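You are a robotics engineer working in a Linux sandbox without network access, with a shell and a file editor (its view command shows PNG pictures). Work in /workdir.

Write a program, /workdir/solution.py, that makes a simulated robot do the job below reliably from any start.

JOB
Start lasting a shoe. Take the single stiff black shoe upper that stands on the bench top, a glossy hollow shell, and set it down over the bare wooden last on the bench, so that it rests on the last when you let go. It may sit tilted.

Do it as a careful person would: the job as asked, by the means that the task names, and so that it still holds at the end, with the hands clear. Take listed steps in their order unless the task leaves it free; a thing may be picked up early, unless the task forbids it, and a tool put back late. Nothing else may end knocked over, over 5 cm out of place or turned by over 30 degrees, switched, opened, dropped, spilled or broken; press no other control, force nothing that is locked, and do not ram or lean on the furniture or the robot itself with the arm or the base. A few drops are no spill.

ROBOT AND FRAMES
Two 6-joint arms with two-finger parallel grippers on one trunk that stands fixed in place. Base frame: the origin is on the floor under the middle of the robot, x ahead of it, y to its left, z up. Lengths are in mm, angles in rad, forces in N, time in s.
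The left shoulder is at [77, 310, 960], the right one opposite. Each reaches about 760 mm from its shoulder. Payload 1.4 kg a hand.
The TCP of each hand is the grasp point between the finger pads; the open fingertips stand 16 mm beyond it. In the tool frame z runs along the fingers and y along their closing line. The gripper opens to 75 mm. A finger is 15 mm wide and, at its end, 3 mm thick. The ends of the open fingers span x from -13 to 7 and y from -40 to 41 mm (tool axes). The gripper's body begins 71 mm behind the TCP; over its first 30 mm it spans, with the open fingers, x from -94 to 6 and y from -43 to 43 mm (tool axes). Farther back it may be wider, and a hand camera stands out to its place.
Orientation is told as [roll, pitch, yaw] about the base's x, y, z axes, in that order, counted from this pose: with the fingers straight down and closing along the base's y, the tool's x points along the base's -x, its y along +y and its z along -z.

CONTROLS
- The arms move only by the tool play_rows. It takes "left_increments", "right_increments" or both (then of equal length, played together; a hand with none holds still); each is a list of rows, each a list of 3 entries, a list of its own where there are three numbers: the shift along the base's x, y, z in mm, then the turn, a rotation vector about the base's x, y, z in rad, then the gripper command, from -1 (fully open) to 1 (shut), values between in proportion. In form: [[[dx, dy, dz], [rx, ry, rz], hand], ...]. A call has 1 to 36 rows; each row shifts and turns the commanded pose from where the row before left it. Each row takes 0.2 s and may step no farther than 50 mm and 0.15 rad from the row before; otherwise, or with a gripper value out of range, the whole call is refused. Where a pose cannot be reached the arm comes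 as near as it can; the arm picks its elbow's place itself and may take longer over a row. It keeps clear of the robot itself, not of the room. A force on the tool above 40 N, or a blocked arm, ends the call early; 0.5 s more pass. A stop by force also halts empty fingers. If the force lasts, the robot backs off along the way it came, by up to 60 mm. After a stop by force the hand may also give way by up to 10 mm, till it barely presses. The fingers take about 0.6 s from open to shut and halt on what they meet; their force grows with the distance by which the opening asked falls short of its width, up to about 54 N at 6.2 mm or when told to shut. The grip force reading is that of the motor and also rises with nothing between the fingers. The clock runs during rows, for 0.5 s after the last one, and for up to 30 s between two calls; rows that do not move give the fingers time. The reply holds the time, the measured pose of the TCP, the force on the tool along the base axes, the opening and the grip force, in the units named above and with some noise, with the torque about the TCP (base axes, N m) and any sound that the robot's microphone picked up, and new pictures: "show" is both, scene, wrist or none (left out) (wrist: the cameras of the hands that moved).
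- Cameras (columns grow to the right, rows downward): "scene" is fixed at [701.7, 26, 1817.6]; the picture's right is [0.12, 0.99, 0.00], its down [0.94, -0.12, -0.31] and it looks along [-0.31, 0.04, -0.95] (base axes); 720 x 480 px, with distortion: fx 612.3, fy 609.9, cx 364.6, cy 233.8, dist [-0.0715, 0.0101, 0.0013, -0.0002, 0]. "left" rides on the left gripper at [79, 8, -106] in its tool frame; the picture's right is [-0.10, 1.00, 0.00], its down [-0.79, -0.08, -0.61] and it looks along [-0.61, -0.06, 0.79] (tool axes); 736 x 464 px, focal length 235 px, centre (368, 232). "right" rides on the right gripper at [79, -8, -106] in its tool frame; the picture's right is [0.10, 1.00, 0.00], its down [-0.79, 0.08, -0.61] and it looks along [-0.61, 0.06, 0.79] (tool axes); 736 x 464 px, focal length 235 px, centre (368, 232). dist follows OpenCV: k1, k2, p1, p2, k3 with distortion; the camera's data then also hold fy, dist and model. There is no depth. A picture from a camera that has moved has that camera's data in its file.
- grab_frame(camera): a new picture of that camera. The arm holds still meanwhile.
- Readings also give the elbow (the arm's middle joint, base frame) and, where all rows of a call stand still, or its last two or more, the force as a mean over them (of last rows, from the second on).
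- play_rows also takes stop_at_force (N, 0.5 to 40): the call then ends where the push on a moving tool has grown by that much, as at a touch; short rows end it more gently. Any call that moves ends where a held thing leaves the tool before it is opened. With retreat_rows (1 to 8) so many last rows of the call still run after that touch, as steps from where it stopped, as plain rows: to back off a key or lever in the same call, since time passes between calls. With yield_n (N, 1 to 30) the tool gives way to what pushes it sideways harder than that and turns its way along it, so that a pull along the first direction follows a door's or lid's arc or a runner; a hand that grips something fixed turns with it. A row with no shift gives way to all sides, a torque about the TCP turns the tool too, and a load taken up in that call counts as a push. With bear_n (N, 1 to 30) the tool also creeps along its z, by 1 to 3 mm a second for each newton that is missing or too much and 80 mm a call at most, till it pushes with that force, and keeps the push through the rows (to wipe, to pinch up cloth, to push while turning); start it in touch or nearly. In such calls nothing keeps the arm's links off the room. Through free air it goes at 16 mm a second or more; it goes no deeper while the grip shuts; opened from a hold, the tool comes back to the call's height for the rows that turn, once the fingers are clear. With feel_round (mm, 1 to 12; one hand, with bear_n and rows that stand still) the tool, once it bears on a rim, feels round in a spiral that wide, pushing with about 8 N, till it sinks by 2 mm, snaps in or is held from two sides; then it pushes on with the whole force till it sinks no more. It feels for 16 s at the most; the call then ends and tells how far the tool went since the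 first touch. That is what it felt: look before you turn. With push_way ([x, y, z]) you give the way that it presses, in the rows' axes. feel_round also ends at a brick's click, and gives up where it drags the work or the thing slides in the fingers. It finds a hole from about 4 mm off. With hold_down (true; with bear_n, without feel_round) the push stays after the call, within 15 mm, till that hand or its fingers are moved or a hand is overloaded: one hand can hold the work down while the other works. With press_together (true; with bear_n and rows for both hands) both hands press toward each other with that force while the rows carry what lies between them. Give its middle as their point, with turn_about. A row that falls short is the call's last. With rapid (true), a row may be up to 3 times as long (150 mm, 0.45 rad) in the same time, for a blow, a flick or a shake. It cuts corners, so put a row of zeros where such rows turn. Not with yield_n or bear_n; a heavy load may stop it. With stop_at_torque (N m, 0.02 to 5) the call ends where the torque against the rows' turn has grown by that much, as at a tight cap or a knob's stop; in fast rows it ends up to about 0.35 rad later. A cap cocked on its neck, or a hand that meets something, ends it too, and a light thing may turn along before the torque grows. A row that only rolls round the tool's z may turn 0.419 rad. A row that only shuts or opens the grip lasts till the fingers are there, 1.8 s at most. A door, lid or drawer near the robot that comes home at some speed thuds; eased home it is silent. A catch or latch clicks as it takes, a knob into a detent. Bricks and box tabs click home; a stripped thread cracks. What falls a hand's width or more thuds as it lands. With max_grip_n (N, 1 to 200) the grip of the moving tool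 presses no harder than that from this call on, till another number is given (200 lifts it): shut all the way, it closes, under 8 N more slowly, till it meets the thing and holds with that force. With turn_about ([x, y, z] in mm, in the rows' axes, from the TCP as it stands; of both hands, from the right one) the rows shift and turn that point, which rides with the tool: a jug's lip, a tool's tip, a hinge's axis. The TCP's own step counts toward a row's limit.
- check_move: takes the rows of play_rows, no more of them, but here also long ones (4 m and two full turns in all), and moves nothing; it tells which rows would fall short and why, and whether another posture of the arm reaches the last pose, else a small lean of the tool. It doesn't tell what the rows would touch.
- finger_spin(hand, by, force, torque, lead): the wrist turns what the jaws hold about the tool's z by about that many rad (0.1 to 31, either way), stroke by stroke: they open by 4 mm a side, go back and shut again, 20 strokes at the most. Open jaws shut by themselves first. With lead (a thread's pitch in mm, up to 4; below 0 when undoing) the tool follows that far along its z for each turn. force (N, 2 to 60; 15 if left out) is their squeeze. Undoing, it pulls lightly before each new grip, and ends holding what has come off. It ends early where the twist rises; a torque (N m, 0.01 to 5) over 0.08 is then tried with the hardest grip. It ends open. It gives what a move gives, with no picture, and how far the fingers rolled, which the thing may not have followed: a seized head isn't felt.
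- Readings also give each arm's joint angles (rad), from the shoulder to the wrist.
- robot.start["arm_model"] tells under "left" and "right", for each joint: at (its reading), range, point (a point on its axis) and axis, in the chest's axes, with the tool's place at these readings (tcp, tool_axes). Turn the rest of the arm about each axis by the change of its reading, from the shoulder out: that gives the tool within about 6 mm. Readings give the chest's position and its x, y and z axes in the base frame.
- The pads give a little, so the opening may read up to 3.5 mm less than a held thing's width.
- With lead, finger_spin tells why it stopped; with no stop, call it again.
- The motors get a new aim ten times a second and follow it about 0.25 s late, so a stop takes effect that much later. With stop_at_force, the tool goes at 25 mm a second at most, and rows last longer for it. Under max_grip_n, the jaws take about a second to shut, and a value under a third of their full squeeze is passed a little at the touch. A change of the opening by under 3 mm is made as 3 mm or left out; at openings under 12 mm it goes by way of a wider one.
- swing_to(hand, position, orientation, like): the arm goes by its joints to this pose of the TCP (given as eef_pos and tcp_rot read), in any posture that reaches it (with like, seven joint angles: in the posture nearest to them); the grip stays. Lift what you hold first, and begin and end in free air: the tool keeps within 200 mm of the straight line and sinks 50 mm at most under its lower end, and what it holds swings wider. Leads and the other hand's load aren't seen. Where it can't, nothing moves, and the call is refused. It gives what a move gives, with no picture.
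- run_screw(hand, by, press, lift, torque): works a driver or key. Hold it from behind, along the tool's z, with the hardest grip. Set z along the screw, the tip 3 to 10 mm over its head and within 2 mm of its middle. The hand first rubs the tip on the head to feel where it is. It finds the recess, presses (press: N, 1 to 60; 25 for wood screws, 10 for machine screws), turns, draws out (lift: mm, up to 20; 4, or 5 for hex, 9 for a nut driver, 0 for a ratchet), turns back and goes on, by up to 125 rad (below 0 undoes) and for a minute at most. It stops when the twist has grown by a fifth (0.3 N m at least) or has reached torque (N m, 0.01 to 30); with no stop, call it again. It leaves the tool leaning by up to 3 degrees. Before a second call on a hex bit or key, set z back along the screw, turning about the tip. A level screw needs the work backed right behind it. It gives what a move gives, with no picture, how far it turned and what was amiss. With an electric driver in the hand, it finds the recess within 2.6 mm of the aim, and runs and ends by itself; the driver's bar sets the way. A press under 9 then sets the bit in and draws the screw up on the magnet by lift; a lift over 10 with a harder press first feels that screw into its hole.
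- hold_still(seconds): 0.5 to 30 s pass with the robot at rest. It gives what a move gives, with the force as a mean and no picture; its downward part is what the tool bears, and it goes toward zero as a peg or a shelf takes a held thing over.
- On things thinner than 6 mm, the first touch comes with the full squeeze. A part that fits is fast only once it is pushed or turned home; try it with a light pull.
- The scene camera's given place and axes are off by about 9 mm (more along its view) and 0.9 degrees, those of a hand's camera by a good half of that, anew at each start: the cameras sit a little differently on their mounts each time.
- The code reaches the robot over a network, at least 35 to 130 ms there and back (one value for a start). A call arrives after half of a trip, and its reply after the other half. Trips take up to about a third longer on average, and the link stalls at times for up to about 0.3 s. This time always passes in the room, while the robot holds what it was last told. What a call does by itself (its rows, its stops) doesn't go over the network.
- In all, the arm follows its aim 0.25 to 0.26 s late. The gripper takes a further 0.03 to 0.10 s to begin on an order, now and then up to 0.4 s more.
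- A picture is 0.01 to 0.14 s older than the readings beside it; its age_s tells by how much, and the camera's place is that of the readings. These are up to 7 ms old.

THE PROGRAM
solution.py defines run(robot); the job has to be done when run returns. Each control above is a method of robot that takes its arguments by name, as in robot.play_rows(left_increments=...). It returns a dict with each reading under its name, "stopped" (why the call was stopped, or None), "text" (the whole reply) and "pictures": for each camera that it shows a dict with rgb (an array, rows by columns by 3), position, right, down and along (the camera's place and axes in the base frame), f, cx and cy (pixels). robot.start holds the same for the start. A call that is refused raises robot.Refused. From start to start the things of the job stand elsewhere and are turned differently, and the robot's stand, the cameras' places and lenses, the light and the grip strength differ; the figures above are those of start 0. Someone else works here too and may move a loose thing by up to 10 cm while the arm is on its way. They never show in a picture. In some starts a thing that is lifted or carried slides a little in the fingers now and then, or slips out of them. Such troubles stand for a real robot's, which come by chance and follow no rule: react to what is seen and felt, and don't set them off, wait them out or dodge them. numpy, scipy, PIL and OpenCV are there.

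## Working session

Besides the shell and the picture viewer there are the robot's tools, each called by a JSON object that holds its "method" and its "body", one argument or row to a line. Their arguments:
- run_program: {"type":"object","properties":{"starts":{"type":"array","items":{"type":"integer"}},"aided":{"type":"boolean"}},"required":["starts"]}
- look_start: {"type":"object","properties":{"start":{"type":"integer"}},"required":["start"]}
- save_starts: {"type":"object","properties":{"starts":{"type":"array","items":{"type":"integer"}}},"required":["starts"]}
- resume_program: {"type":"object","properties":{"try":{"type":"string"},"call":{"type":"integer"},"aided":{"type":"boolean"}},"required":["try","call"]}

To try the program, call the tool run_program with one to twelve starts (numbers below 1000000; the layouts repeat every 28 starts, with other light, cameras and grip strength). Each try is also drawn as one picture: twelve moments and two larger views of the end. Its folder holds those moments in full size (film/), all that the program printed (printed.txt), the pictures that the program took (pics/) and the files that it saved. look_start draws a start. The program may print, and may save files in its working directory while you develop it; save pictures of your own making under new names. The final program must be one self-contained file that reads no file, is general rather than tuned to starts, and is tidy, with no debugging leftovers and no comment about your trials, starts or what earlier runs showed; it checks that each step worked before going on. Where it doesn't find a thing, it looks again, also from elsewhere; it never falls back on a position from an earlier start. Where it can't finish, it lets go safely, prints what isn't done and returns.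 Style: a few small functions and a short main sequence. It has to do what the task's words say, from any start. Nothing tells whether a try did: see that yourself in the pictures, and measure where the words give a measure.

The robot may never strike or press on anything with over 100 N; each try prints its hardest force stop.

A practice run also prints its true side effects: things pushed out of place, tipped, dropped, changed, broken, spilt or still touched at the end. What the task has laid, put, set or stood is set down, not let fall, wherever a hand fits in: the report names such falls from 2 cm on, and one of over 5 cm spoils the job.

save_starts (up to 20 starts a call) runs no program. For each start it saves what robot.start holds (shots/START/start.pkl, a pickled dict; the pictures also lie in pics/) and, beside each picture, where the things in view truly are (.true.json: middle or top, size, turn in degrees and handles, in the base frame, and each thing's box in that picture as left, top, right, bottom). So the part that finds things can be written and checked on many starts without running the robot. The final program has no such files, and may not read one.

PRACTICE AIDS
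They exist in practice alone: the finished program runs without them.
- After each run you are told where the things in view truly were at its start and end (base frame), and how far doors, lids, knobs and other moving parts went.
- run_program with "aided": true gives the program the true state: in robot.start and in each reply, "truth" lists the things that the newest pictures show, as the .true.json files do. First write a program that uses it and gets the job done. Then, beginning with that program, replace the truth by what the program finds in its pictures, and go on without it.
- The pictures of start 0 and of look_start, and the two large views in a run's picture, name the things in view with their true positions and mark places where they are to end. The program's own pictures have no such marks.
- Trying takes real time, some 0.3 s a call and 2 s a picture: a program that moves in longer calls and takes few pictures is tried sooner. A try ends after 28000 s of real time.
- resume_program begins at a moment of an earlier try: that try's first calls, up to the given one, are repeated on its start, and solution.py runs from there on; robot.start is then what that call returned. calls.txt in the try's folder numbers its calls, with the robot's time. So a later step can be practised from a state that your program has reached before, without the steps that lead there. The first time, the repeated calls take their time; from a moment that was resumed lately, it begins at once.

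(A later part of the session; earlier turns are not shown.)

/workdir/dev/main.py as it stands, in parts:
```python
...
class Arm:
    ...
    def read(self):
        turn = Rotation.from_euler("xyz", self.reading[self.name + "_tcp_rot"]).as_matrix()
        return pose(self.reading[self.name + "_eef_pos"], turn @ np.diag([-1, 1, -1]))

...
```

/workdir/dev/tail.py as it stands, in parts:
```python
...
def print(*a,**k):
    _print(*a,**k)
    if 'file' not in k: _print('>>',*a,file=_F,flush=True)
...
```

{"method": "run_program", "body": {
  "starts": [140012,140013,140014,140015,140016,140017,140018,140019,140020,140021,140022,140023]
}}

```text
start 140012: the program ran to its end; ended at 148 s after 150 calls; force stops 0; side effects: none; picture: runs/046_start140012/film.png
truly, at the start (base frame, mm): stiffened upper middle [553.0, 145.0, 829.0], turned 77.0 degrees; right-foot square-toed flat last middle [518.0, -128.0, 839.0], turned 103.0 degrees
truly, at the end (base frame, mm): stiffened upper middle [508.0, -105.0, 869.0], turned 104.0 degrees; right-foot square-toed flat last middle [518.0, -128.0, 839.0], turned 103.0 degrees
truly, parts that move: bench stove knob turns from 0 (shut) to 150 (open) degrees: 0 at the start, 0 to 0 on the way, 0 at the end; pincer handle turns from 0 (shut) to 42 (open) degrees: 10 at the start, 10 to 10 on the way, 10 at the end
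The upper rests on the last.

start 140013: the program ran to its end; ended at 154 s after 158 calls; force stops 0; side effects: none; picture: runs/046_start140013/film.png
truly, at the start (base frame, mm): stiffened upper middle [499.0, 121.0, 829.0], turned -131.0 degrees; right-foot square-toed flat last middle [501.0, -200.0, 839.0], turned -4.0 degrees
truly, at the end (base frame, mm): stiffened upper middle [524.0, -206.0, 869.0], turned -1.0 degrees; right-foot square-toed flat last middle [501.0, -200.0, 839.0], turned -4.0 degrees
truly, parts that move: bench stove knob turns from 0 (shut) to 150 (open) degrees: 0 at the start, 0 to 0 on the way, 0 at the end; pincer handle turns from 0 (shut) to 42 (open) degrees: 10 at the start, 10 to 10 on the way, 10 at the end
The upper rests on the last.

start 140014: the program ran to its end; ended at 293 s after 323 calls; force stops 0; side effects: none; picture: runs/046_start140014/film.png
truly, at the start (base frame, mm): stiffened upper middle [548.0, 146.0, 829.0], turned -5.0 degrees; right-foot square-toed flat last middle [578.0, -142.0, 839.0], turned 129.0 degrees
truly, at the end (base frame, mm): stiffened upper middle [557.0, -127.0, 869.0], turned 129.0 degrees; right-foot square-toed flat last middle [579.0, -143.0, 839.0], turned 127.0 degrees
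truly, parts that move: bench stove knob turns from 0 (shut) to 150 (open) degrees: 0 at the start, 0 to 0 on the way, 0 at the end; pincer handle turns from 0 (shut) to 42 (open) degrees: 10 at the start, 10 to 10 on the way, 10 at the end
The upper rests on the last.

start 140015: the program ran to its end; ended at 228 s after 236 calls; force stops 0; side effects: none; picture: runs/046_start140015/film.png
truly, at the start (base frame, mm): stiffened upper middle [452.0, 156.0, 829.0], turned 121.0 degrees; right-foot square-toed flat last middle [443.0, -204.0, 839.0], turned -97.0 degrees; lasting margin middle [671.0, -148.0, 900.0], its own corners [[740.0, -120.0, 887.0], [622.0, -119.0, 914.0], [622.0, -172.0, 914.0], [740.0, -188.0, 887.0]], 44% lying open; lasting margin middle [671.0, -2.0, 901.0], its own corners [[740.0, 37.0, 887.0], [622.0, 22.0, 915.0], [622.0, -31.0, 916.0], [740.0, -31.0, 887.0]], 49% lying open; bench stove knob middle [650.0, 558.0, 858.0], turned to 0.0 degrees (shut 0.0, open 150.0)
truly, at the end (base frame, mm): stiffened upper middle [445.0, -224.0, 870.0], turned -95.0 degrees; right-foot square-toed flat last middle [443.0, -204.0, 839.0], turned -97.0 degrees
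truly, parts that move: bench stove knob turns from 0 (shut) to 150 (open) degrees: 0 at the start, 0 to 0 on the way, 0 at the end; pincer handle turns from 0 (shut) to 42 (open) degrees: 10 at the start, 10 to 10 on the way, 10 at the end; heel tack slides from 0 (shut) to 10 (open) mm: 0 at the start, 0 to 0 on the way, 0 at the end
The upper rests on the last.

start 140016: the program ran to its end; ended at 164 s after 160 calls; force stops 0; side effects: none; picture: runs/046_start140016/film.png
truly, at the start (base frame, mm): stiffened upper middle [560.0, 295.0, 829.0], turned 96.0 degrees; right-foot square-toed flat last middle [482.0, -158.0, 839.0], turned -150.0 degrees
truly, at the end (base frame, mm): stiffened upper middle [460.0, -173.0, 868.0], turned -147.0 degrees; right-foot square-toed flat last middle [482.0, -158.0, 839.0], turned -150.0 degrees
truly, parts that move: bench stove knob turns from 0 (shut) to 150 (open) degrees: 0 at the start, 0 to 0 on the way, 0 at the end; pincer handle turns from 0 (shut) to 42 (open) degrees: 10 at the start, 10 to 10 on the way, 10 at the end
The upper rests on the last.

start 140017: the program ran to its end; ended at 136 s after 128 calls; force stops 0; side effects: none; picture: runs/046_start140017/film.png
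truly, at the start (base frame, mm): stiffened upper middle [465.0, 171.0, 829.0], turned -16.0 degrees; right-foot square-toed flat last middle [447.0, -105.0, 839.0], turned -22.0 degrees; lasting margin middle [671.0, -2.0, 901.0], its own corners [[740.0, 37.0, 887.0], [622.0, 22.0, 915.0], [622.0, -31.0, 916.0], [740.0, -31.0, 887.0]], 49% lying open; lasting margin middle [671.0, -148.0, 900.0], its own corners [[740.0, -120.0, 887.0], [622.0, -119.0, 914.0], [622.0, -172.0, 914.0], [740.0, -188.0, 887.0]], 44% lying open; bench stove knob middle [650.0, 558.0, 858.0], turned to 0.0 degrees (shut 0.0, open 150.0)
truly, at the end (base frame, mm): stiffened upper middle [468.0, -113.0, 869.0], turned -18.0 degrees; right-foot square-toed flat last middle [447.0, -105.0, 839.0], turned -22.0 degrees
truly, parts that move: bench stove knob turns from 0 (shut) to 150 (open) degrees: 0 at the start, 0 to 0 on the way, 0 at the end; pincer handle turns from 0 (shut) to 42 (open) degrees: 10 at the start, 10 to 10 on the way, 10 at the end
Setback: the upper is not between the fingers
The upper rests on the last.

start 140018: the program ran to its end; ended at 136 s after 150 calls; force stops 0; side effects: none; picture: runs/046_start140018/film.png
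truly, at the start (base frame, mm): stiffened upper middle [456.0, 55.0, 829.0], turned 124.0 degrees; right-foot square-toed flat last middle [469.0, -208.0, 839.0], turned 24.0 degrees; lasting margin middle [671.0, -148.0, 900.0], its own corners [[740.0, -120.0, 887.0], [622.0, -119.0, 914.0], [622.0, -172.0, 914.0], [740.0, -188.0, 887.0]], 44% lying open; lasting margin middle [671.0, -2.0, 901.0], its own corners [[740.0, 37.0, 887.0], [622.0, 22.0, 915.0], [622.0, -31.0, 916.0], [740.0, -31.0, 887.0]], 49% lying open
truly, at the end (base frame, mm): stiffened upper middle [489.0, -196.0, 870.0], turned 28.0 degrees; right-foot square-toed flat last middle [469.0, -208.0, 839.0], turned 24.0 degrees
truly, parts that move: pincer handle turns from 0 (shut) to 42 (open) degrees: 10 at the start, 10 to 10 on the way, 10 at the end
The upper rests on the last.

start 140019: the program ran to its end; ended at 167 s after 195 calls; force stops 0; side effects: none; picture: runs/046_start140019/film.png
truly, at the start (base frame, mm): stiffened upper middle [514.0, 255.0, 829.0], turned -170.0 degrees; right-foot square-toed flat last middle [470.0, -165.0, 839.0], turned -101.0 degrees
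truly, at the end (base frame, mm): stiffened upper middle [469.0, -183.0, 870.0], turned -98.0 degrees; right-foot square-toed flat last middle [470.0, -165.0, 839.0], turned -101.0 degrees
truly, parts that move: bench stove knob turns from 0 (shut) to 150 (open) degrees: 0 at the start, 0 to 0 on the way, 0 at the end; pincer handle turns from 0 (shut) to 42 (open) degrees: 10 at the start, 10 to 10 on the way, 10 at the end
The upper rests on the last.

start 140020: the program ran to its end; ended at 152 s after 164 calls; force stops 0; side effects: none; picture: runs/046_start140020/film.png
truly, at the start (base frame, mm): stiffened upper middle [521.0, 30.0, 829.0], turned -178.0 degrees; right-foot square-toed flat last middle [442.0, -287.0, 839.0], turned 80.0 degrees; bench stove knob middle [700.0, 458.0, 858.0], turned to 0.0 degrees (shut 0.0, open 150.0); lasting margin middle [721.0, -248.0, 900.0], its own corners [[790.0, -220.0, 887.0], [672.0, -219.0, 914.0], [672.0, -272.0, 914.0], [790.0, -288.0, 887.0]], 44% lying open
truly, at the end (base frame, mm): stiffened upper middle [440.0, -260.0, 869.0], turned 82.0 degrees; right-foot square-toed flat last middle [442.0, -287.0, 839.0], turned 80.0 degrees
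truly, parts that move: bench stove knob turns from 0 (shut) to 150 (open) degrees: 0 at the start, 0 to 0 on the way, 0 at the end; pincer handle turns from 0 (shut) to 42 (open) degrees: 10 at the start, 10 to 10 on the way, 10 at the end; heel tack slides from 0 (shut) to 10 (open) mm: 0 at the start, 0 to 0 on the way, 0 at the end
The upper rests on the last.

start 140021: the program ran to its end; ended at 157 s after 154 calls; force stops 0; side effects: none; picture: runs/046_start140021/film.png
truly, at the start (base frame, mm): stiffened upper middle [466.0, 173.0, 829.0], turned -73.0 degrees; right-foot square-toed flat last middle [446.0, -149.0, 839.0], turned 140.0 degrees; lasting margin middle [671.0, -52.0, 901.0], its own corners [[740.0, -13.0, 887.0], [622.0, -28.0, 915.0], [622.0, -81.0, 916.0], [740.0, -81.0, 887.0]], 49% lying open; bench stove knob middle [650.0, 508.0, 858.0], turned to 0.0 degrees (shut 0.0, open 150.0); lasting margin middle [671.0, -198.0, 900.0], its own corners [[740.0, -170.0, 887.0], [622.0, -169.0, 914.0], [622.0, -222.0, 914.0], [740.0, -238.0, 887.0]], 44% lying open
truly, at the end (base frame, mm): stiffened upper middle [427.0, -137.0, 870.0], turned 144.0 degrees; right-foot square-toed flat last middle [446.0, -149.0, 839.0], turned 140.0 degrees
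truly, parts that move: bench stove knob turns from 0 (shut) to 150 (open) degrees: 0 at the start, 0 to 0 on the way, 0 at the end; heel tack slides from 0 (shut) to 10 (open) mm: 0 at the start, 0 to 0 on the way, 0 at the end; pincer handle turns from 0 (shut) to 42 (open) degrees: 10 at the start, 10 to 10 on the way, 10 at the end
The upper rests on the last.

start 140022: the program ran to its end; ended at 143 s after 150 calls; force stops 0; side effects: none; picture: runs/046_start140022/film.png
truly, at the start (base frame, mm): stiffened upper middle [523.0, 44.0, 829.0], turned 58.0 degrees; right-foot square-toed flat last middle [541.0, -248.0, 839.0], turned 135.0 degrees; lasting margin middle [721.0, -198.0, 900.0], its own corners [[790.0, -170.0, 887.0], [672.0, -169.0, 914.0], [672.0, -222.0, 914.0], [790.0, -238.0, 887.0]], 44% lying open
truly, at the end (base frame, mm): stiffened upper middle [520.0, -231.0, 868.0], turned 136.0 degrees; right-foot square-toed flat last middle [541.0, -248.0, 839.0], turned 135.0 degrees
truly, parts that move: pincer handle turns from 0 (shut) to 42 (open) degrees: 10 at the start, 10 to 10 on the way, 10 at the end
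The upper rests on the last.

start 140023: the program ran to its end; ended at 166 s after 154 calls; force stops 0; side effects: none; picture: runs/046_start140023/film.png
truly, at the start (base frame, mm): stiffened upper middle [554.0, 216.0, 829.0], turned 93.0 degrees; right-foot square-toed flat last middle [528.0, -112.0, 839.0], turned 159.0 degrees
truly, at the end (base frame, mm): stiffened upper middle [502.0, -108.0, 869.0], turned 161.0 degrees; right-foot square-toed flat last middle [528.0, -112.0, 839.0], turned 159.0 degrees
truly, parts that move: bench stove knob turns from 0 (shut) to 150 (open) degrees: 0 at the start, 0 to 0 on the way, 0 at the end; pincer handle turns from 0 (shut) to 42 (open) degrees: 10 at the start, 10 to 10 on the way, 10 at the end
The upper rests on the last.
```

View /workdir/runs/045_start140006/film.png

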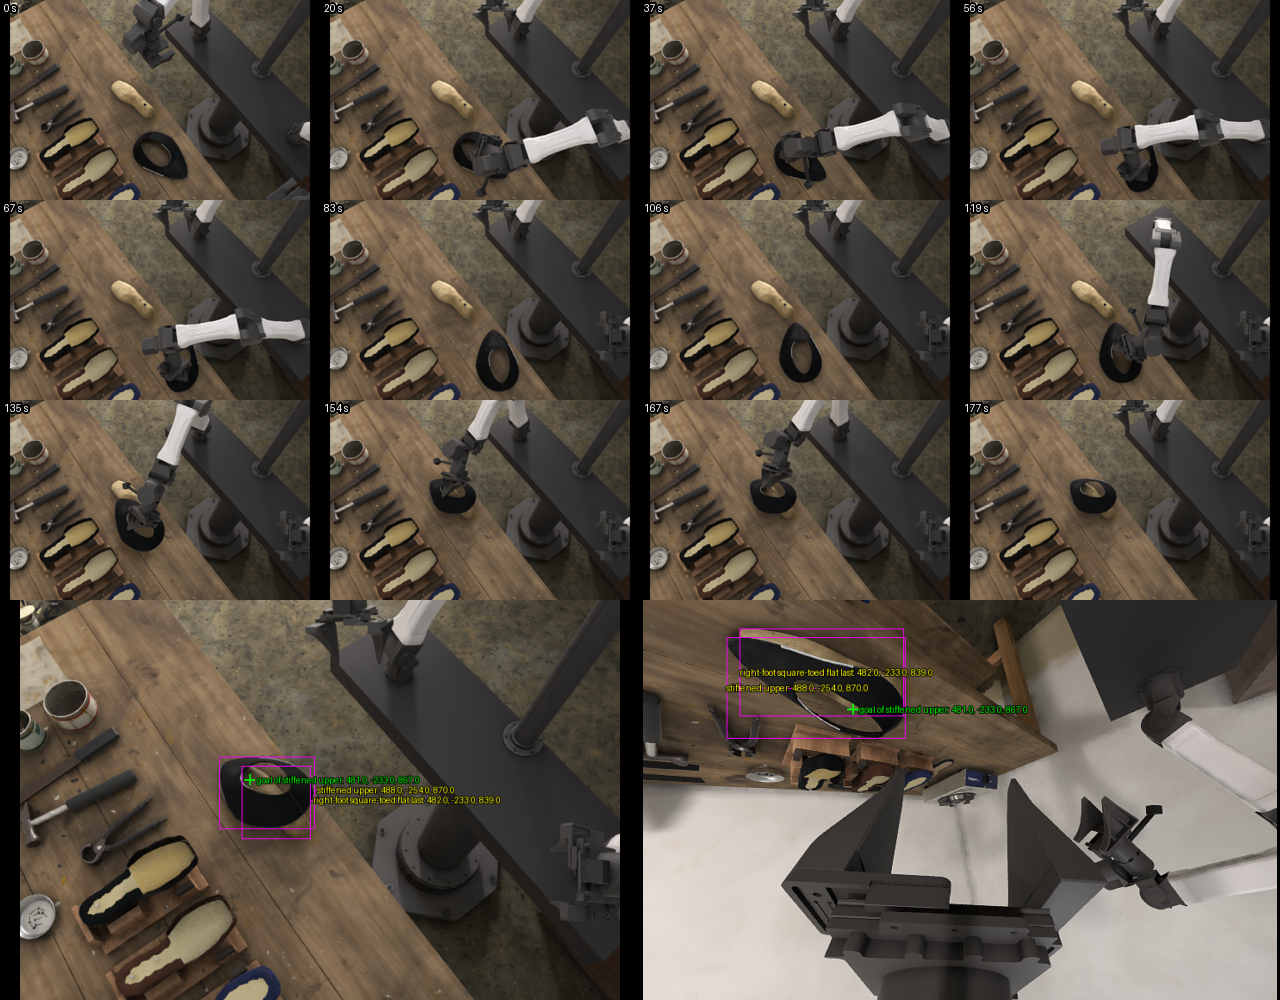

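{"method": "run_program", "body": {
  "starts": [140024,140025,140026,140027,151217,162433,173610,184859,196004,207213,218416,229619]
}}

```text
start 140024: the program ran to its end; ended at 171 s after 191 calls; force stops 0; side effects: none; picture: runs/047_start140024/film.png
truly, at the start (base frame, mm): stiffened upper middle [444.0, 115.0, 829.0], turned -93.0 degrees; right-foot square-toed flat last middle [451.0, -294.0, 839.0], turned 0.0 degrees; bench stove knob middle [650.0, 458.0, 858.0], turned to 0.0 degrees (shut 0.0, open 150.0); lasting margin middle [671.0, -248.0, 900.0], its own corners [[740.0, -220.0, 887.0], [622.0, -219.0, 914.0], [622.0, -272.0, 914.0], [740.0, -288.0, 887.0]], 44% lying open; lasting margin middle [671.0, -102.0, 901.0], its own corners [[740.0, -63.0, 887.0], [622.0, -78.0, 915.0], [622.0, -131.0, 916.0], [740.0, -131.0, 887.0]], 49% lying open
truly, at the end (base frame, mm): stiffened upper middle [474.0, -290.0, 870.0], turned 3.0 degrees; right-foot square-toed flat last middle [451.0, -295.0, 839.0], turned 0.0 degrees
truly, parts that move: bench stove knob turns from 0 (shut) to 150 (open) degrees: 0 at the start, 0 to 0 on the way, 0 at the end; pincer handle turns from 0 (shut) to 42 (open) degrees: 10 at the start, 10 to 10 on the way, 10 at the end
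The upper rests on the last.

start 140025: the program ran to its end; ended at 167 s after 187 calls; force stops 0; side effects: none; picture: runs/047_start140025/film.png
truly, at the start (base frame, mm): stiffened upper middle [471.0, 72.0, 829.0], turned 86.0 degrees; right-foot square-toed flat last middle [506.0, -235.0, 839.0], turned -13.0 degrees
truly, at the end (base frame, mm): stiffened upper middle [523.0, -234.0, 870.0], turned -9.0 degrees; right-foot square-toed flat last middle [506.0, -235.0, 839.0], turned -13.0 degrees
truly, parts that move: pincer handle turns from 0 (shut) to 42 (open) degrees: 10 at the start, 10 to 10 on the way, 10 at the end
The upper rests on the last.

start 140026: the program ran to its end; ended at 85 s after 93 calls; force stops 0; side effects: none; picture: runs/047_start140026/film.png
truly, at the start (base frame, mm): stiffened upper middle [424.0, 144.0, 829.0], turned 90.0 degrees; right-foot square-toed flat last middle [410.0, -185.0, 839.0], turned 103.0 degrees; bench stove knob middle [650.0, 508.0, 858.0], turned to 0.0 degrees (shut 0.0, open 150.0); lasting margin middle [671.0, -52.0, 901.0], its own corners [[740.0, -13.0, 887.0], [622.0, -28.0, 915.0], [622.0, -81.0, 916.0], [740.0, -80.0, 887.0]], 49% lying open; lasting margin middle [671.0, -198.0, 900.0], its own corners [[740.0, -170.0, 887.0], [622.0, -169.0, 914.0], [622.0, -222.0, 914.0], [740.0, -237.0, 887.0]], 44% lying open
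truly, at the end (base frame, mm): stiffened upper middle [399.0, -163.0, 869.0], turned 106.0 degrees; right-foot square-toed flat last middle [410.0, -185.0, 839.0], turned 103.0 degrees
truly, parts that move: bench stove knob turns from 0 (shut) to 150 (open) degrees: 0 at the start, 0 to 0 on the way, 0 at the end; pincer handle turns from 0 (shut) to 42 (open) degrees: 10 at the start, 10 to 10 on the way, 10 at the end
The upper rests on the last.

start 140027: the program ran to its end; ended at 199 s after 160 calls; force stops 0; side effects: none; picture: runs/047_start140027/film.png
truly, at the start (base frame, mm): stiffened upper middle [565.0, 144.0, 829.0], turned -92.0 degrees; right-foot square-toed flat last middle [493.0, -175.0, 839.0], turned -155.0 degrees; lasting margin middle [721.0, -198.0, 900.0], its own corners [[790.0, -170.0, 887.0], [672.0, -169.0, 914.0], [672.0, -222.0, 914.0], [790.0, -238.0, 887.0]], 44% lying open
truly, at the end (base frame, mm): stiffened upper middle [471.0, -185.0, 869.0], turned -151.0 degrees; right-foot square-toed flat last middle [493.0, -175.0, 839.0], turned -155.0 degrees
truly, parts that move: bench stove knob turns from 0 (shut) to 150 (open) degrees: 0 at the start, 0 to 0 on the way, 0 at the end; pincer handle turns from 0 (shut) to 42 (open) degrees: 10 at the start, 10 to 10 on the way, 10 at the end
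Setback: the last was not found
The upper rests on the last.

start 151217: the program ran to its end; ended at 94 s after 94 calls; force stops 0; side effects: none; picture: runs/047_start151217/film.png
truly, at the start (base frame, mm): stiffened upper middle [465.0, 171.0, 829.0], turned -16.0 degrees; right-foot square-toed flat last middle [447.0, -105.0, 839.0], turned -22.0 degrees; lasting margin middle [671.0, -148.0, 900.0], its own corners [[740.0, -120.0, 887.0], [622.0, -119.0, 914.0], [622.0, -172.0, 914.0], [740.0, -188.0, 887.0]], 44% lying open; bench stove knob middle [650.0, 558.0, 858.0], turned to 0.0 degrees (shut 0.0, open 150.0); lasting margin middle [671.0, -2.0, 901.0], its own corners [[740.0, 37.0, 887.0], [622.0, 22.0, 915.0], [622.0, -31.0, 916.0], [740.0, -31.0, 887.0]], 49% lying open
truly, at the end (base frame, mm): stiffened upper middle [467.0, -115.0, 869.0], turned -19.0 degrees; right-foot square-toed flat last middle [447.0, -105.0, 839.0], turned -22.0 degrees
truly, parts that move: bench stove knob turns from 0 (shut) to 150 (open) degrees: 0 at the start, 0 to 0 on the way, 0 at the end; pincer handle turns from 0 (shut) to 42 (open) degrees: 10 at the start, 10 to 10 on the way, 10 at the end
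The upper rests on the last.

start 162433: the program ran to its end; ended at 91 s after 98 calls; force stops 0; side effects: none; picture: runs/047_start162433/film.png
truly, at the start (base frame, mm): stiffened upper middle [458.0, 269.0, 829.0], turned -176.0 degrees; right-foot square-toed flat last middle [460.0, -139.0, 839.0], turned 73.0 degrees; lasting margin middle [671.0, -2.0, 901.0], its own corners [[740.0, 37.0, 887.0], [622.0, 22.0, 915.0], [622.0, -31.0, 916.0], [740.0, -31.0, 887.0]], 49% lying open; lasting margin middle [671.0, -148.0, 900.0], its own corners [[740.0, -120.0, 887.0], [622.0, -119.0, 914.0], [622.0, -172.0, 914.0], [740.0, -188.0, 887.0]], 44% lying open; bench stove knob middle [650.0, 558.0, 858.0], turned to 0.0 degrees (shut 0.0, open 150.0)
truly, at the end (base frame, mm): stiffened upper middle [462.0, -115.0, 869.0], turned 75.0 degrees; right-foot square-toed flat last middle [460.0, -139.0, 839.0], turned 73.0 degrees
truly, parts that move: bench stove knob turns from 0 (shut) to 150 (open) degrees: 0 at the start, 0 to 0 on the way, 0 at the end; pincer handle turns from 0 (shut) to 42 (open) degrees: 10 at the start, 10 to 10 on the way, 10 at the end
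The upper rests on the last.

start 173610: the program ran to its end; ended at 108 s after 116 calls; force stops 0; side effects: none; picture: runs/047_start173610/film.png
truly, at the start (base frame, mm): stiffened upper middle [499.0, 238.0, 829.0], turned -120.0 degrees; right-foot square-toed flat last middle [471.0, -174.0, 839.0], turned 129.0 degrees
truly, at the end (base frame, mm): stiffened upper middle [452.0, -157.0, 869.0], turned 129.0 degrees; right-foot square-toed flat last middle [471.0, -174.0, 839.0], turned 129.0 degrees
truly, parts that move: bench stove knob turns from 0 (shut) to 150 (open) degrees: 0 at the start, 0 to 0 on the way, 0 at the end; pincer handle turns from 0 (shut) to 42 (open) degrees: 10 at the start, 10 to 10 on the way, 10 at the end
The upper rests on the last.

start 184859: the program ran to its end; ended at 146 s after 149 calls; force stops 0; side effects: none; picture: runs/047_start184859/film.png
truly, at the start (base frame, mm): stiffened upper middle [530.0, 177.0, 829.0], turned 114.0 degrees; right-foot square-toed flat last middle [546.0, -48.0, 839.0], turned -178.0 degrees
truly, at the end (base frame, mm): stiffened upper middle [518.0, -52.0, 868.0], turned -174.0 degrees; right-foot square-toed flat last middle [546.0, -48.0, 839.0], turned -178.0 degrees
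truly, parts that move: bench stove knob turns from 0 (shut) to 150 (open) degrees: 0 at the start, 0 to 0 on the way, 0 at the end; pincer handle turns from 0 (shut) to 42 (open) degrees: 10 at the start, 10 to 10 on the way, 10 at the end
The upper rests on the last.

start 196004: the program ran to its end; ended at 113 s after 132 calls; force stops 0; side effects: none; picture: runs/047_start196004/film.png
truly, at the start (base frame, mm): stiffened upper middle [491.0, 91.0, 829.0], turned 12.0 degrees; right-foot square-toed flat last middle [493.0, -157.0, 839.0], turned 35.0 degrees; lasting margin middle [721.0, -198.0, 900.0], its own corners [[790.0, -170.0, 887.0], [672.0, -169.0, 914.0], [672.0, -222.0, 914.0], [790.0, -238.0, 887.0]], 44% lying open; lasting margin middle [721.0, -52.0, 901.0], its own corners [[790.0, -13.0, 887.0], [672.0, -28.0, 915.0], [672.0, -81.0, 916.0], [790.0, -81.0, 887.0]], 49% lying open
truly, at the end (base frame, mm): stiffened upper middle [511.0, -144.0, 869.0], turned 37.0 degrees; right-foot square-toed flat last middle [493.0, -157.0, 839.0], turned 35.0 degrees
truly, parts that move: pincer handle turns from 0 (shut) to 42 (open) degrees: 10 at the start, 10 to 10 on the way, 10 at the end
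The upper rests on the last.

start 207213: the program ran to its end; ended at 218 s after 216 calls; force stops 0; side effects: none; picture: runs/047_start207213/film.png
truly, at the start (base frame, mm): stiffened upper middle [499.0, 121.0, 829.0], turned -131.0 degrees; right-foot square-toed flat last middle [501.0, -200.0, 839.0], turned -4.0 degrees; lasting margin middle [721.0, -148.0, 900.0], its own corners [[790.0, -120.0, 887.0], [672.0, -119.0, 914.0], [672.0, -172.0, 914.0], [790.0, -188.0, 887.0]], 44% lying open
truly, at the end (base frame, mm): stiffened upper middle [524.0, -197.0, 870.0], turned 0.0 degrees; right-foot square-toed flat last middle [501.0, -201.0, 839.0], turned -4.0 degrees
truly, parts that move: bench stove knob turns from 0 (shut) to 150 (open) degrees: 0 at the start, 0 to 0 on the way, 0 at the end; pincer handle turns from 0 (shut) to 42 (open) degrees: 10 at the start, 10 to 10 on the way, 10 at the end
Setback: the upper was not found
The upper rests on the last.

start 218416: the program ran to its end; ended at 162 s after 153 calls; force stops 0; side effects: none; picture: runs/047_start218416/film.png
truly, at the start (base frame, mm): stiffened upper middle [560.0, 295.0, 829.0], turned 96.0 degrees; right-foot square-toed flat last middle [482.0, -158.0, 839.0], turned -150.0 degrees
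truly, at the end (base frame, mm): stiffened upper middle [460.0, -169.0, 869.0], turned -150.0 degrees; right-foot square-toed flat last middle [482.0, -158.0, 839.0], turned -150.0 degrees
truly, parts that move: bench stove knob turns from 0 (shut) to 150 (open) degrees: 0 at the start, 0 to 0 on the way, 0 at the end; pincer handle turns from 0 (shut) to 42 (open) degrees: 10 at the start, 10 to 10 on the way, 10 at the end
The upper rests on the last.

start 229619: the program ran to its end; ended at 152 s after 166 calls; force stops 0; side effects: none; picture: runs/047_start229619/film.png
truly, at the start (base frame, mm): stiffened upper middle [514.0, 255.0, 829.0], turned -170.0 degrees; right-foot square-toed flat last middle [470.0, -165.0, 839.0], turned -101.0 degrees
truly, at the end (base frame, mm): stiffened upper middle [469.0, -188.0, 870.0], turned -98.0 degrees; right-foot square-toed flat last middle [470.0, -165.0, 839.0], turned -101.0 degrees
truly, parts that move: bench stove knob turns from 0 (shut) to 150 (open) degrees: 0 at the start, 0 to 0 on the way, 0 at the end; pincer handle turns from 0 (shut) to 42 (open) degrees: 10 at the start, 10 to 10 on the way, 10 at the end
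The upper rests on the last.
```

View /workdir/runs/046_start140017/film.png

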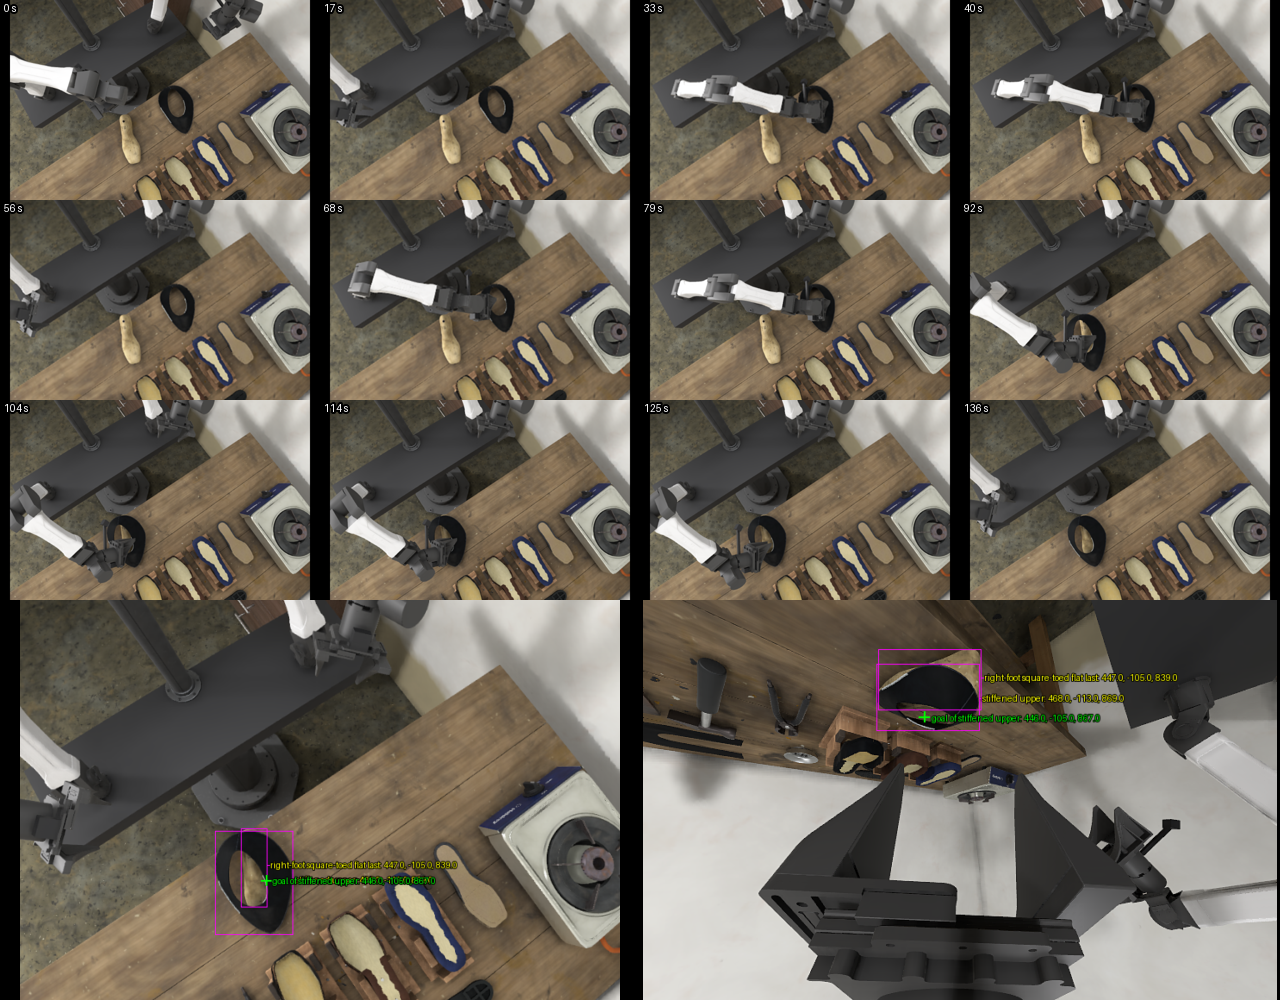

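View /workdir/runs/046_start140014/film.png

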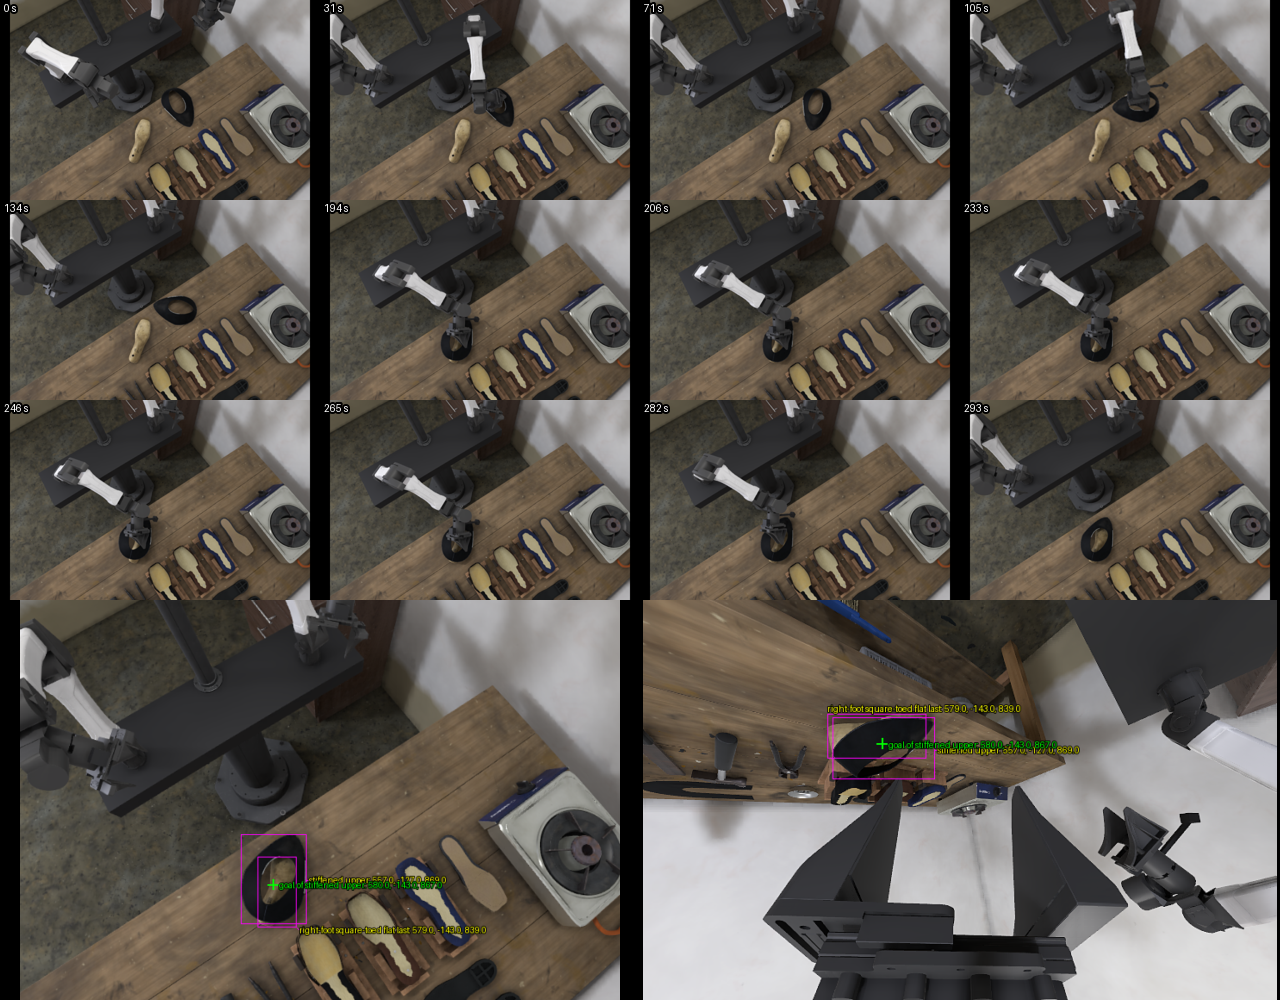

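```bash
cd /workdir; cmp solution.py dev/main.py && echo same; ls runs/046_start140014; head -c 1200 runs/046_start140014/calls.txt; echo; tail -n 40 runs/046_start140014/calls.txt | cut -c1-220; grep -il "thud" runs/04[567]*/*.txt; grep -h Setback runs/04[567]*/printed.txt | sort | uniq -c
```

```text
same
calls.txt
film
film.png
pics
printed.txt
solution.py
1 2.4 s play_rows
2 2.4 s grab_frame
3 6.4 s play_rows
4 6.5 s grab_frame
5 8.1 s play_rows
6 9.7 s play_rows
7 9.7 s grab_frame
8 9.8 s grab_frame
9 9.8 s grab_frame
10 15.6 s play_rows
11 20.6 s play_rows
12 21.9 s play_rows
13 22.0 s grab_frame
14 22.0 s grab_frame
15 22.1 s grab_frame
16 23.6 s play_rows
17 23.7 s grab_frame
18 23.7 s grab_frame
19 23.8 s grab_frame
20 25.3 s play_rows
21 27.1 s play_rows
22 28.4 s play_rows
23 29.7 s play_rows
24 31.1 s play_rows
25 31.1 s grab_frame
26 31.2 s grab_frame
27 31.3 s grab_frame
28 33.8 s play_rows
29 35.5 s play_rows
30 35.6 s grab_frame
31 35.6 s grab_frame
32 35.7 s grab_frame
33 41.6 s play_rows
34 41.6 s grab_frame
35 41.7 s grab_frame
36 41.8 s grab_frame
37 43.4 s play_rows
38 44.8 s play_rows
39 44.9 s grab_frame
40 45.0 s grab_frame
41 45.0 s grab_frame
42 47.0 s play_rows
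43 47.9 s play_rows
44 49.5 s play_rows
45 50.6 s play_rows
46 50.7 s grab_frame
47 50.9 s grab_frame
48 51.0 s grab_frame
49 52.9 s play_rows
50 54.0 s play_rows
51 55.4 s play_rows
52 56.4 s play_rows
53 56.4 s grab_frame
54 56.5 s grab_frame
55 56.6 s grab_frame
56 58.1 s play_rows
57 58.1 s grab_frame
58 58.2 s grab_frame
59 58.2 s grab_frame
60 60.
284 263.3 s play_rows
285 264.7 s play_rows
286 264.8 s grab_frame
287 264.9 s grab_frame
288 264.9 s grab_frame
289 266.1 s play_rows
290 267.6 s play_rows
291 267.7 s grab_frame
292 267.8 s grab_frame
293 267.9 s grab_frame
294 269.5 s play_rows
295 269.5 s grab_frame
296 269.6 s grab_frame
297 269.6 s grab_frame
298 271.6 s play_rows
299 271.6 s grab_frame
300 271.7 s grab_frame
301 271.9 s grab_frame
302 273.7 s play_rows
303 273.8 s grab_frame
304 273.9 s grab_frame
305 273.9 s grab_frame
306 275.2 s play_rows
307 275.3 s grab_frame
308 275.3 s grab_frame
309 275.4 s grab_frame
310 277.3 s play_rows
311 278.8 s play_rows
312 280.2 s play_rows
313 281.6 s play_rows
314 281.6 s grab_frame
315 281.7 s grab_frame
316 281.8 s grab_frame
317 284.3 s play_rows
318 285.6 s play_rows
319 286.4 s play_rows
320 292.6 s play_rows
321 292.6 s grab_frame
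322 292.7 s grab_frame
323 292.8 s grab_frame
      1 Setback: the last was not found
      1 Setback: the upper is not between the fingers
      3 Setback: the upper was not found
```

```bash
cd /workdir; python3 - <<'E'
import glob,re
for d in sorted(glob.glob('runs/04[4567]*')):
    s=''.join('P' if 'play' in l else 'g' for l in open(d+'/calls.txt'))
    code=''.join(str(min(len(m),9)) for m in re.findall('P+',s))
    extra=''
    if '044' in d[:9]: extra=' log: %d releases'%len(re.findall(r'move<settle',open(d+'/log.txt').read()))
    print(d[5:],code[3:],extra)
E
```

```text
044_start120001 3152113441343142114342111134  log: 1 releases
044_start120003 3152112413431521143421222442111144  log: 2 releases
044_start120011 315212413431521143442111134  log: 1 releases
044_start120029 3192112413431521142442111134  log: 1 releases
044_start120031 314212413431521143421222442111154  log: 2 releases
044_start120039 315211241343142114242111134  log: 1 releases
044_start120057 315211241343142114342111144  log: 1 releases
044_start120059 3152113441343142114242111144  log: 1 releases
044_start120067 3152113441343152114242111134  log: 1 releases
044_start120085 31521124413431521143442111134  log: 1 releases
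044_start120113 315211241343152114342111134  log: 1 releases
044_start120141 31521124413431521142421222442111134  log: 2 releases
045_start140000 31521114342111134 
045_start140001 315212444135315211241243142114242122242111144 
045_start140002 31512113413431421142442111134 
045_start140003 3142124134314211434442111134 
045_start140004 31521142421111424 
045_start140005 31421114242111134 
045_start140006 31421234441243143152114242111134 
045_start140007 314212413431521143442111134 
045_start140008 3152112413431521142442111134 
045_start140009 415211344413431421114242111134 
045_start140010 314314211244413431521153442111134 
045_start140011 315212413431421114242111134 
046_start140012 31521341343142114342111134 
046_start140013 314223441343152114242111144 
046_start140014 315212441243152244134315211143421222442222421222442111144 
046_start140015 315211241343152113242112431421424442111134 
046_start140016 3152112413431521142442111134 
046_start140017 3143243152114242111134 
046_start140018 31521241343152114342111134 
046_start140019 31421124441343142113342121242111134 
046_start140020 3152134441343142114242111144 
046_start140021 315211241343152114342111134 
046_start140022 31422341343152114242111134 
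046_start140023 315211341343152114242111134 
047_start140024 3152124134314211424211222442111144 
047_start140025 314213441343142114242122242111144 
047_start140026 3142114342111134 
047_start140027 3152112441343152114242111134 
047_start151217 3152114242111144 
047_start162433 31521114342111134 
047_start173610 31621111334442111134 
047_start184859 31521241343152114242111134 
047_start196004 31421142421223442111144 
047_start207213 31143142134412431421142442123242111154 
047_start218416 315211241343152114242111134 
047_start229619 31521124134314211424442111134 
```

View /workdir/runs/046_start140015/film.png

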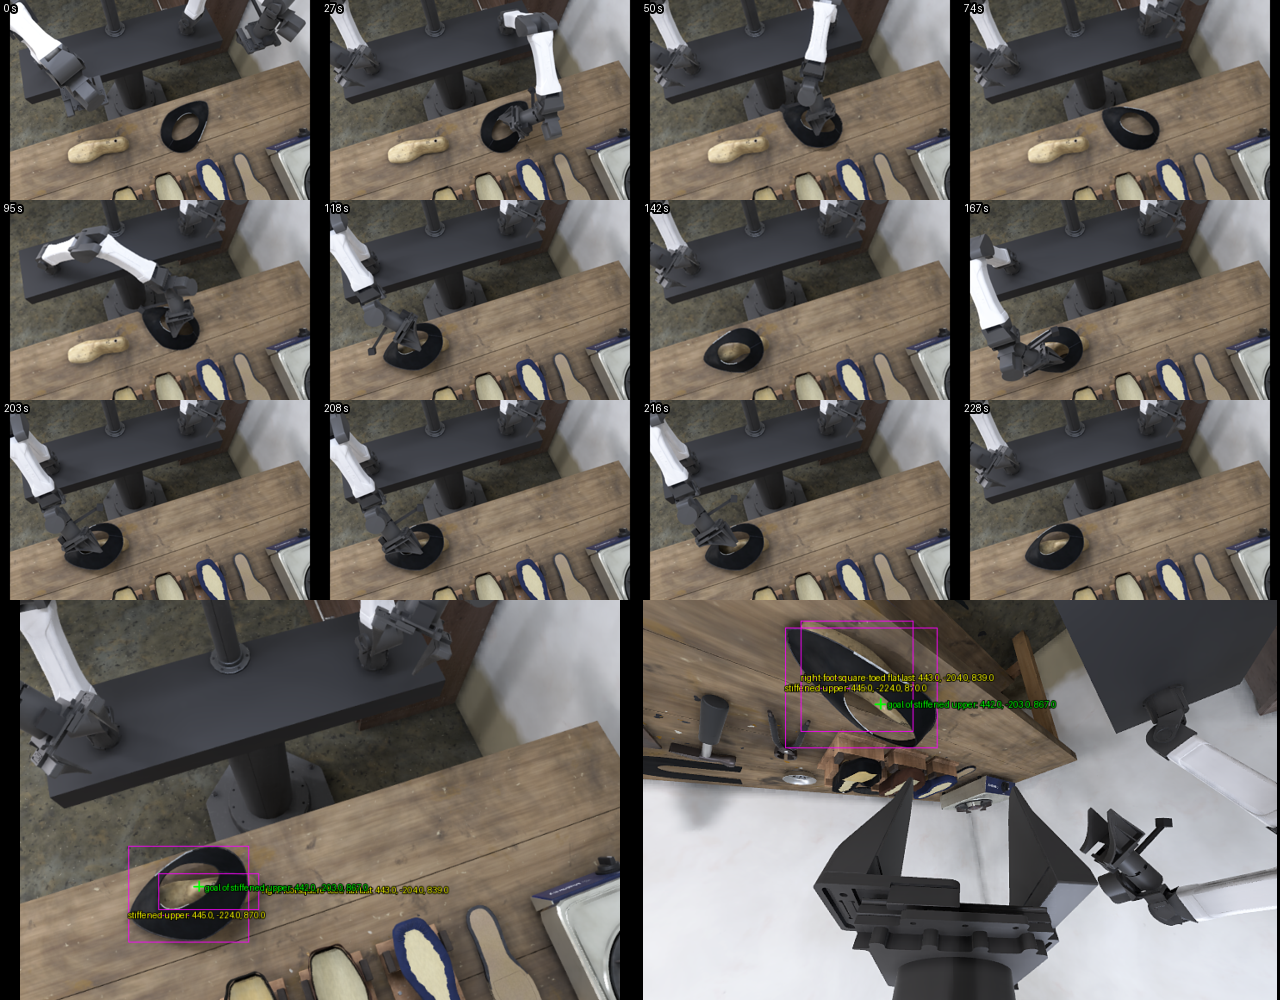

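```bash
cd /workdir; ls runs/046_start140015/pics | sed -n '70,125p' | tr '\n' ' '; sed -n '128,175p' runs/046_start140015/calls.txt | tr '\n' ';'
```

```text
062_right.png 066_scene.json 066_scene.png 067_left.json 067_left.png 068_right.json 068_right.png 074_scene.json 074_scene.png 075_left.json 075_left.png 076_right.json 076_right.png 082_scene.json 082_scene.png 083_left.json 083_left.png 084_right.json 084_right.png 086_scene.json 086_scene.png 087_left.json 087_left.png 088_right.json 088_right.png 095_scene.json 095_scene.png 096_left.json 096_left.png 097_right.json 097_right.png 100_scene.json 100_scene.png 101_left.json 101_left.png 102_right.json 102_right.png 104_scene.json 104_scene.png 105_left.json 105_left.png 106_right.json 106_right.png 108_scene.json 108_scene.png 109_left.json 109_left.png 110_right.json 110_right.png 114_scene.json 114_scene.png 115_left.json 115_left.png 116_right.json 116_right.png 119_scene.json 128 128.9 s play_rows;129 129.0 s grab_frame;130 129.0 s grab_frame;131 129.1 s grab_frame;132 131.0 s play_rows;133 132.2 s play_rows;134 132.2 s grab_frame;135 132.3 s grab_frame;136 132.3 s grab_frame;137 134.9 s play_rows;138 136.2 s play_rows;139 137.0 s play_rows;140 142.5 s play_rows;141 142.5 s grab_frame;142 142.6 s grab_frame;143 142.7 s grab_frame;144 147.2 s play_rows;145 153.8 s play_rows;146 154.9 s play_rows;147 155.0 s grab_frame;148 155.0 s grab_frame;149 155.1 s grab_frame;150 156.8 s play_rows;151 156.8 s grab_frame;152 156.9 s grab_frame;153 157.0 s grab_frame;154 158.2 s play_rows;155 159.8 s play_rows;156 161.2 s play_rows;157 162.5 s play_rows;158 162.6 s grab_frame;159 162.6 s grab_frame;160 162.7 s grab_frame;161 165.4 s play_rows;162 167.1 s play_rows;163 167.2 s grab_frame;164 167.3 s grab_frame;165 167.3 s grab_frame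;166 174.8 s play_rows;167 174.8 s grab_frame;168 174.9 s grab_frame;169 175.0 s grab_frame;170 176.9 s play_rows;171 178.6 s play_rows;172 180.4 s play_rows;173 182.2 s play_rows;174 182.2 s grab_frame;175 182.3 s grab_frame;
```

```bash
cd /workdir; for d in runs/04[567]*; do cmp -s solution.py $d/solution.py || echo DIFF $d; done; echo checked $(ls -d runs/04[567]* | wc -l); grep -l "The upper rests on the last" runs/04[567]*/printed.txt | wc -l; grep -n -i "trial\|earlier\|debug\|truth\|pickle\|\bopen(" solution.py; sed -n 762,778p solution.py
```

```text
checked 36
36

# ---------------------------------------------------------------- handling

def parallax(cell, arm):
    """How much farther to the last's left the held upper lies than it seems from where the hands' cameras are."""
    return (arm.load @ cell.told[arm.name])[1, 3] / 70 - 2.4 * cell.last.pose[1, 1] * (arm.name == "left")


def goal_of(cell, arm, spot):
    """The spot, or the seat: that a little away from the pinched side, for a slide that way leaves the wall in the jaws."""
    side = np.sign(arm.load[1, 3])
    aside = cell.trim - 1.8 * side - parallax(cell, arm)
    return cell.last.pose @ pose((0, aside, 0), (0, 0, 0.01 * side)) @ SEAT if spot is None else spot


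def trim_seat(cell):
    """Move the seat a little against the way in which the upper has left it."""
```

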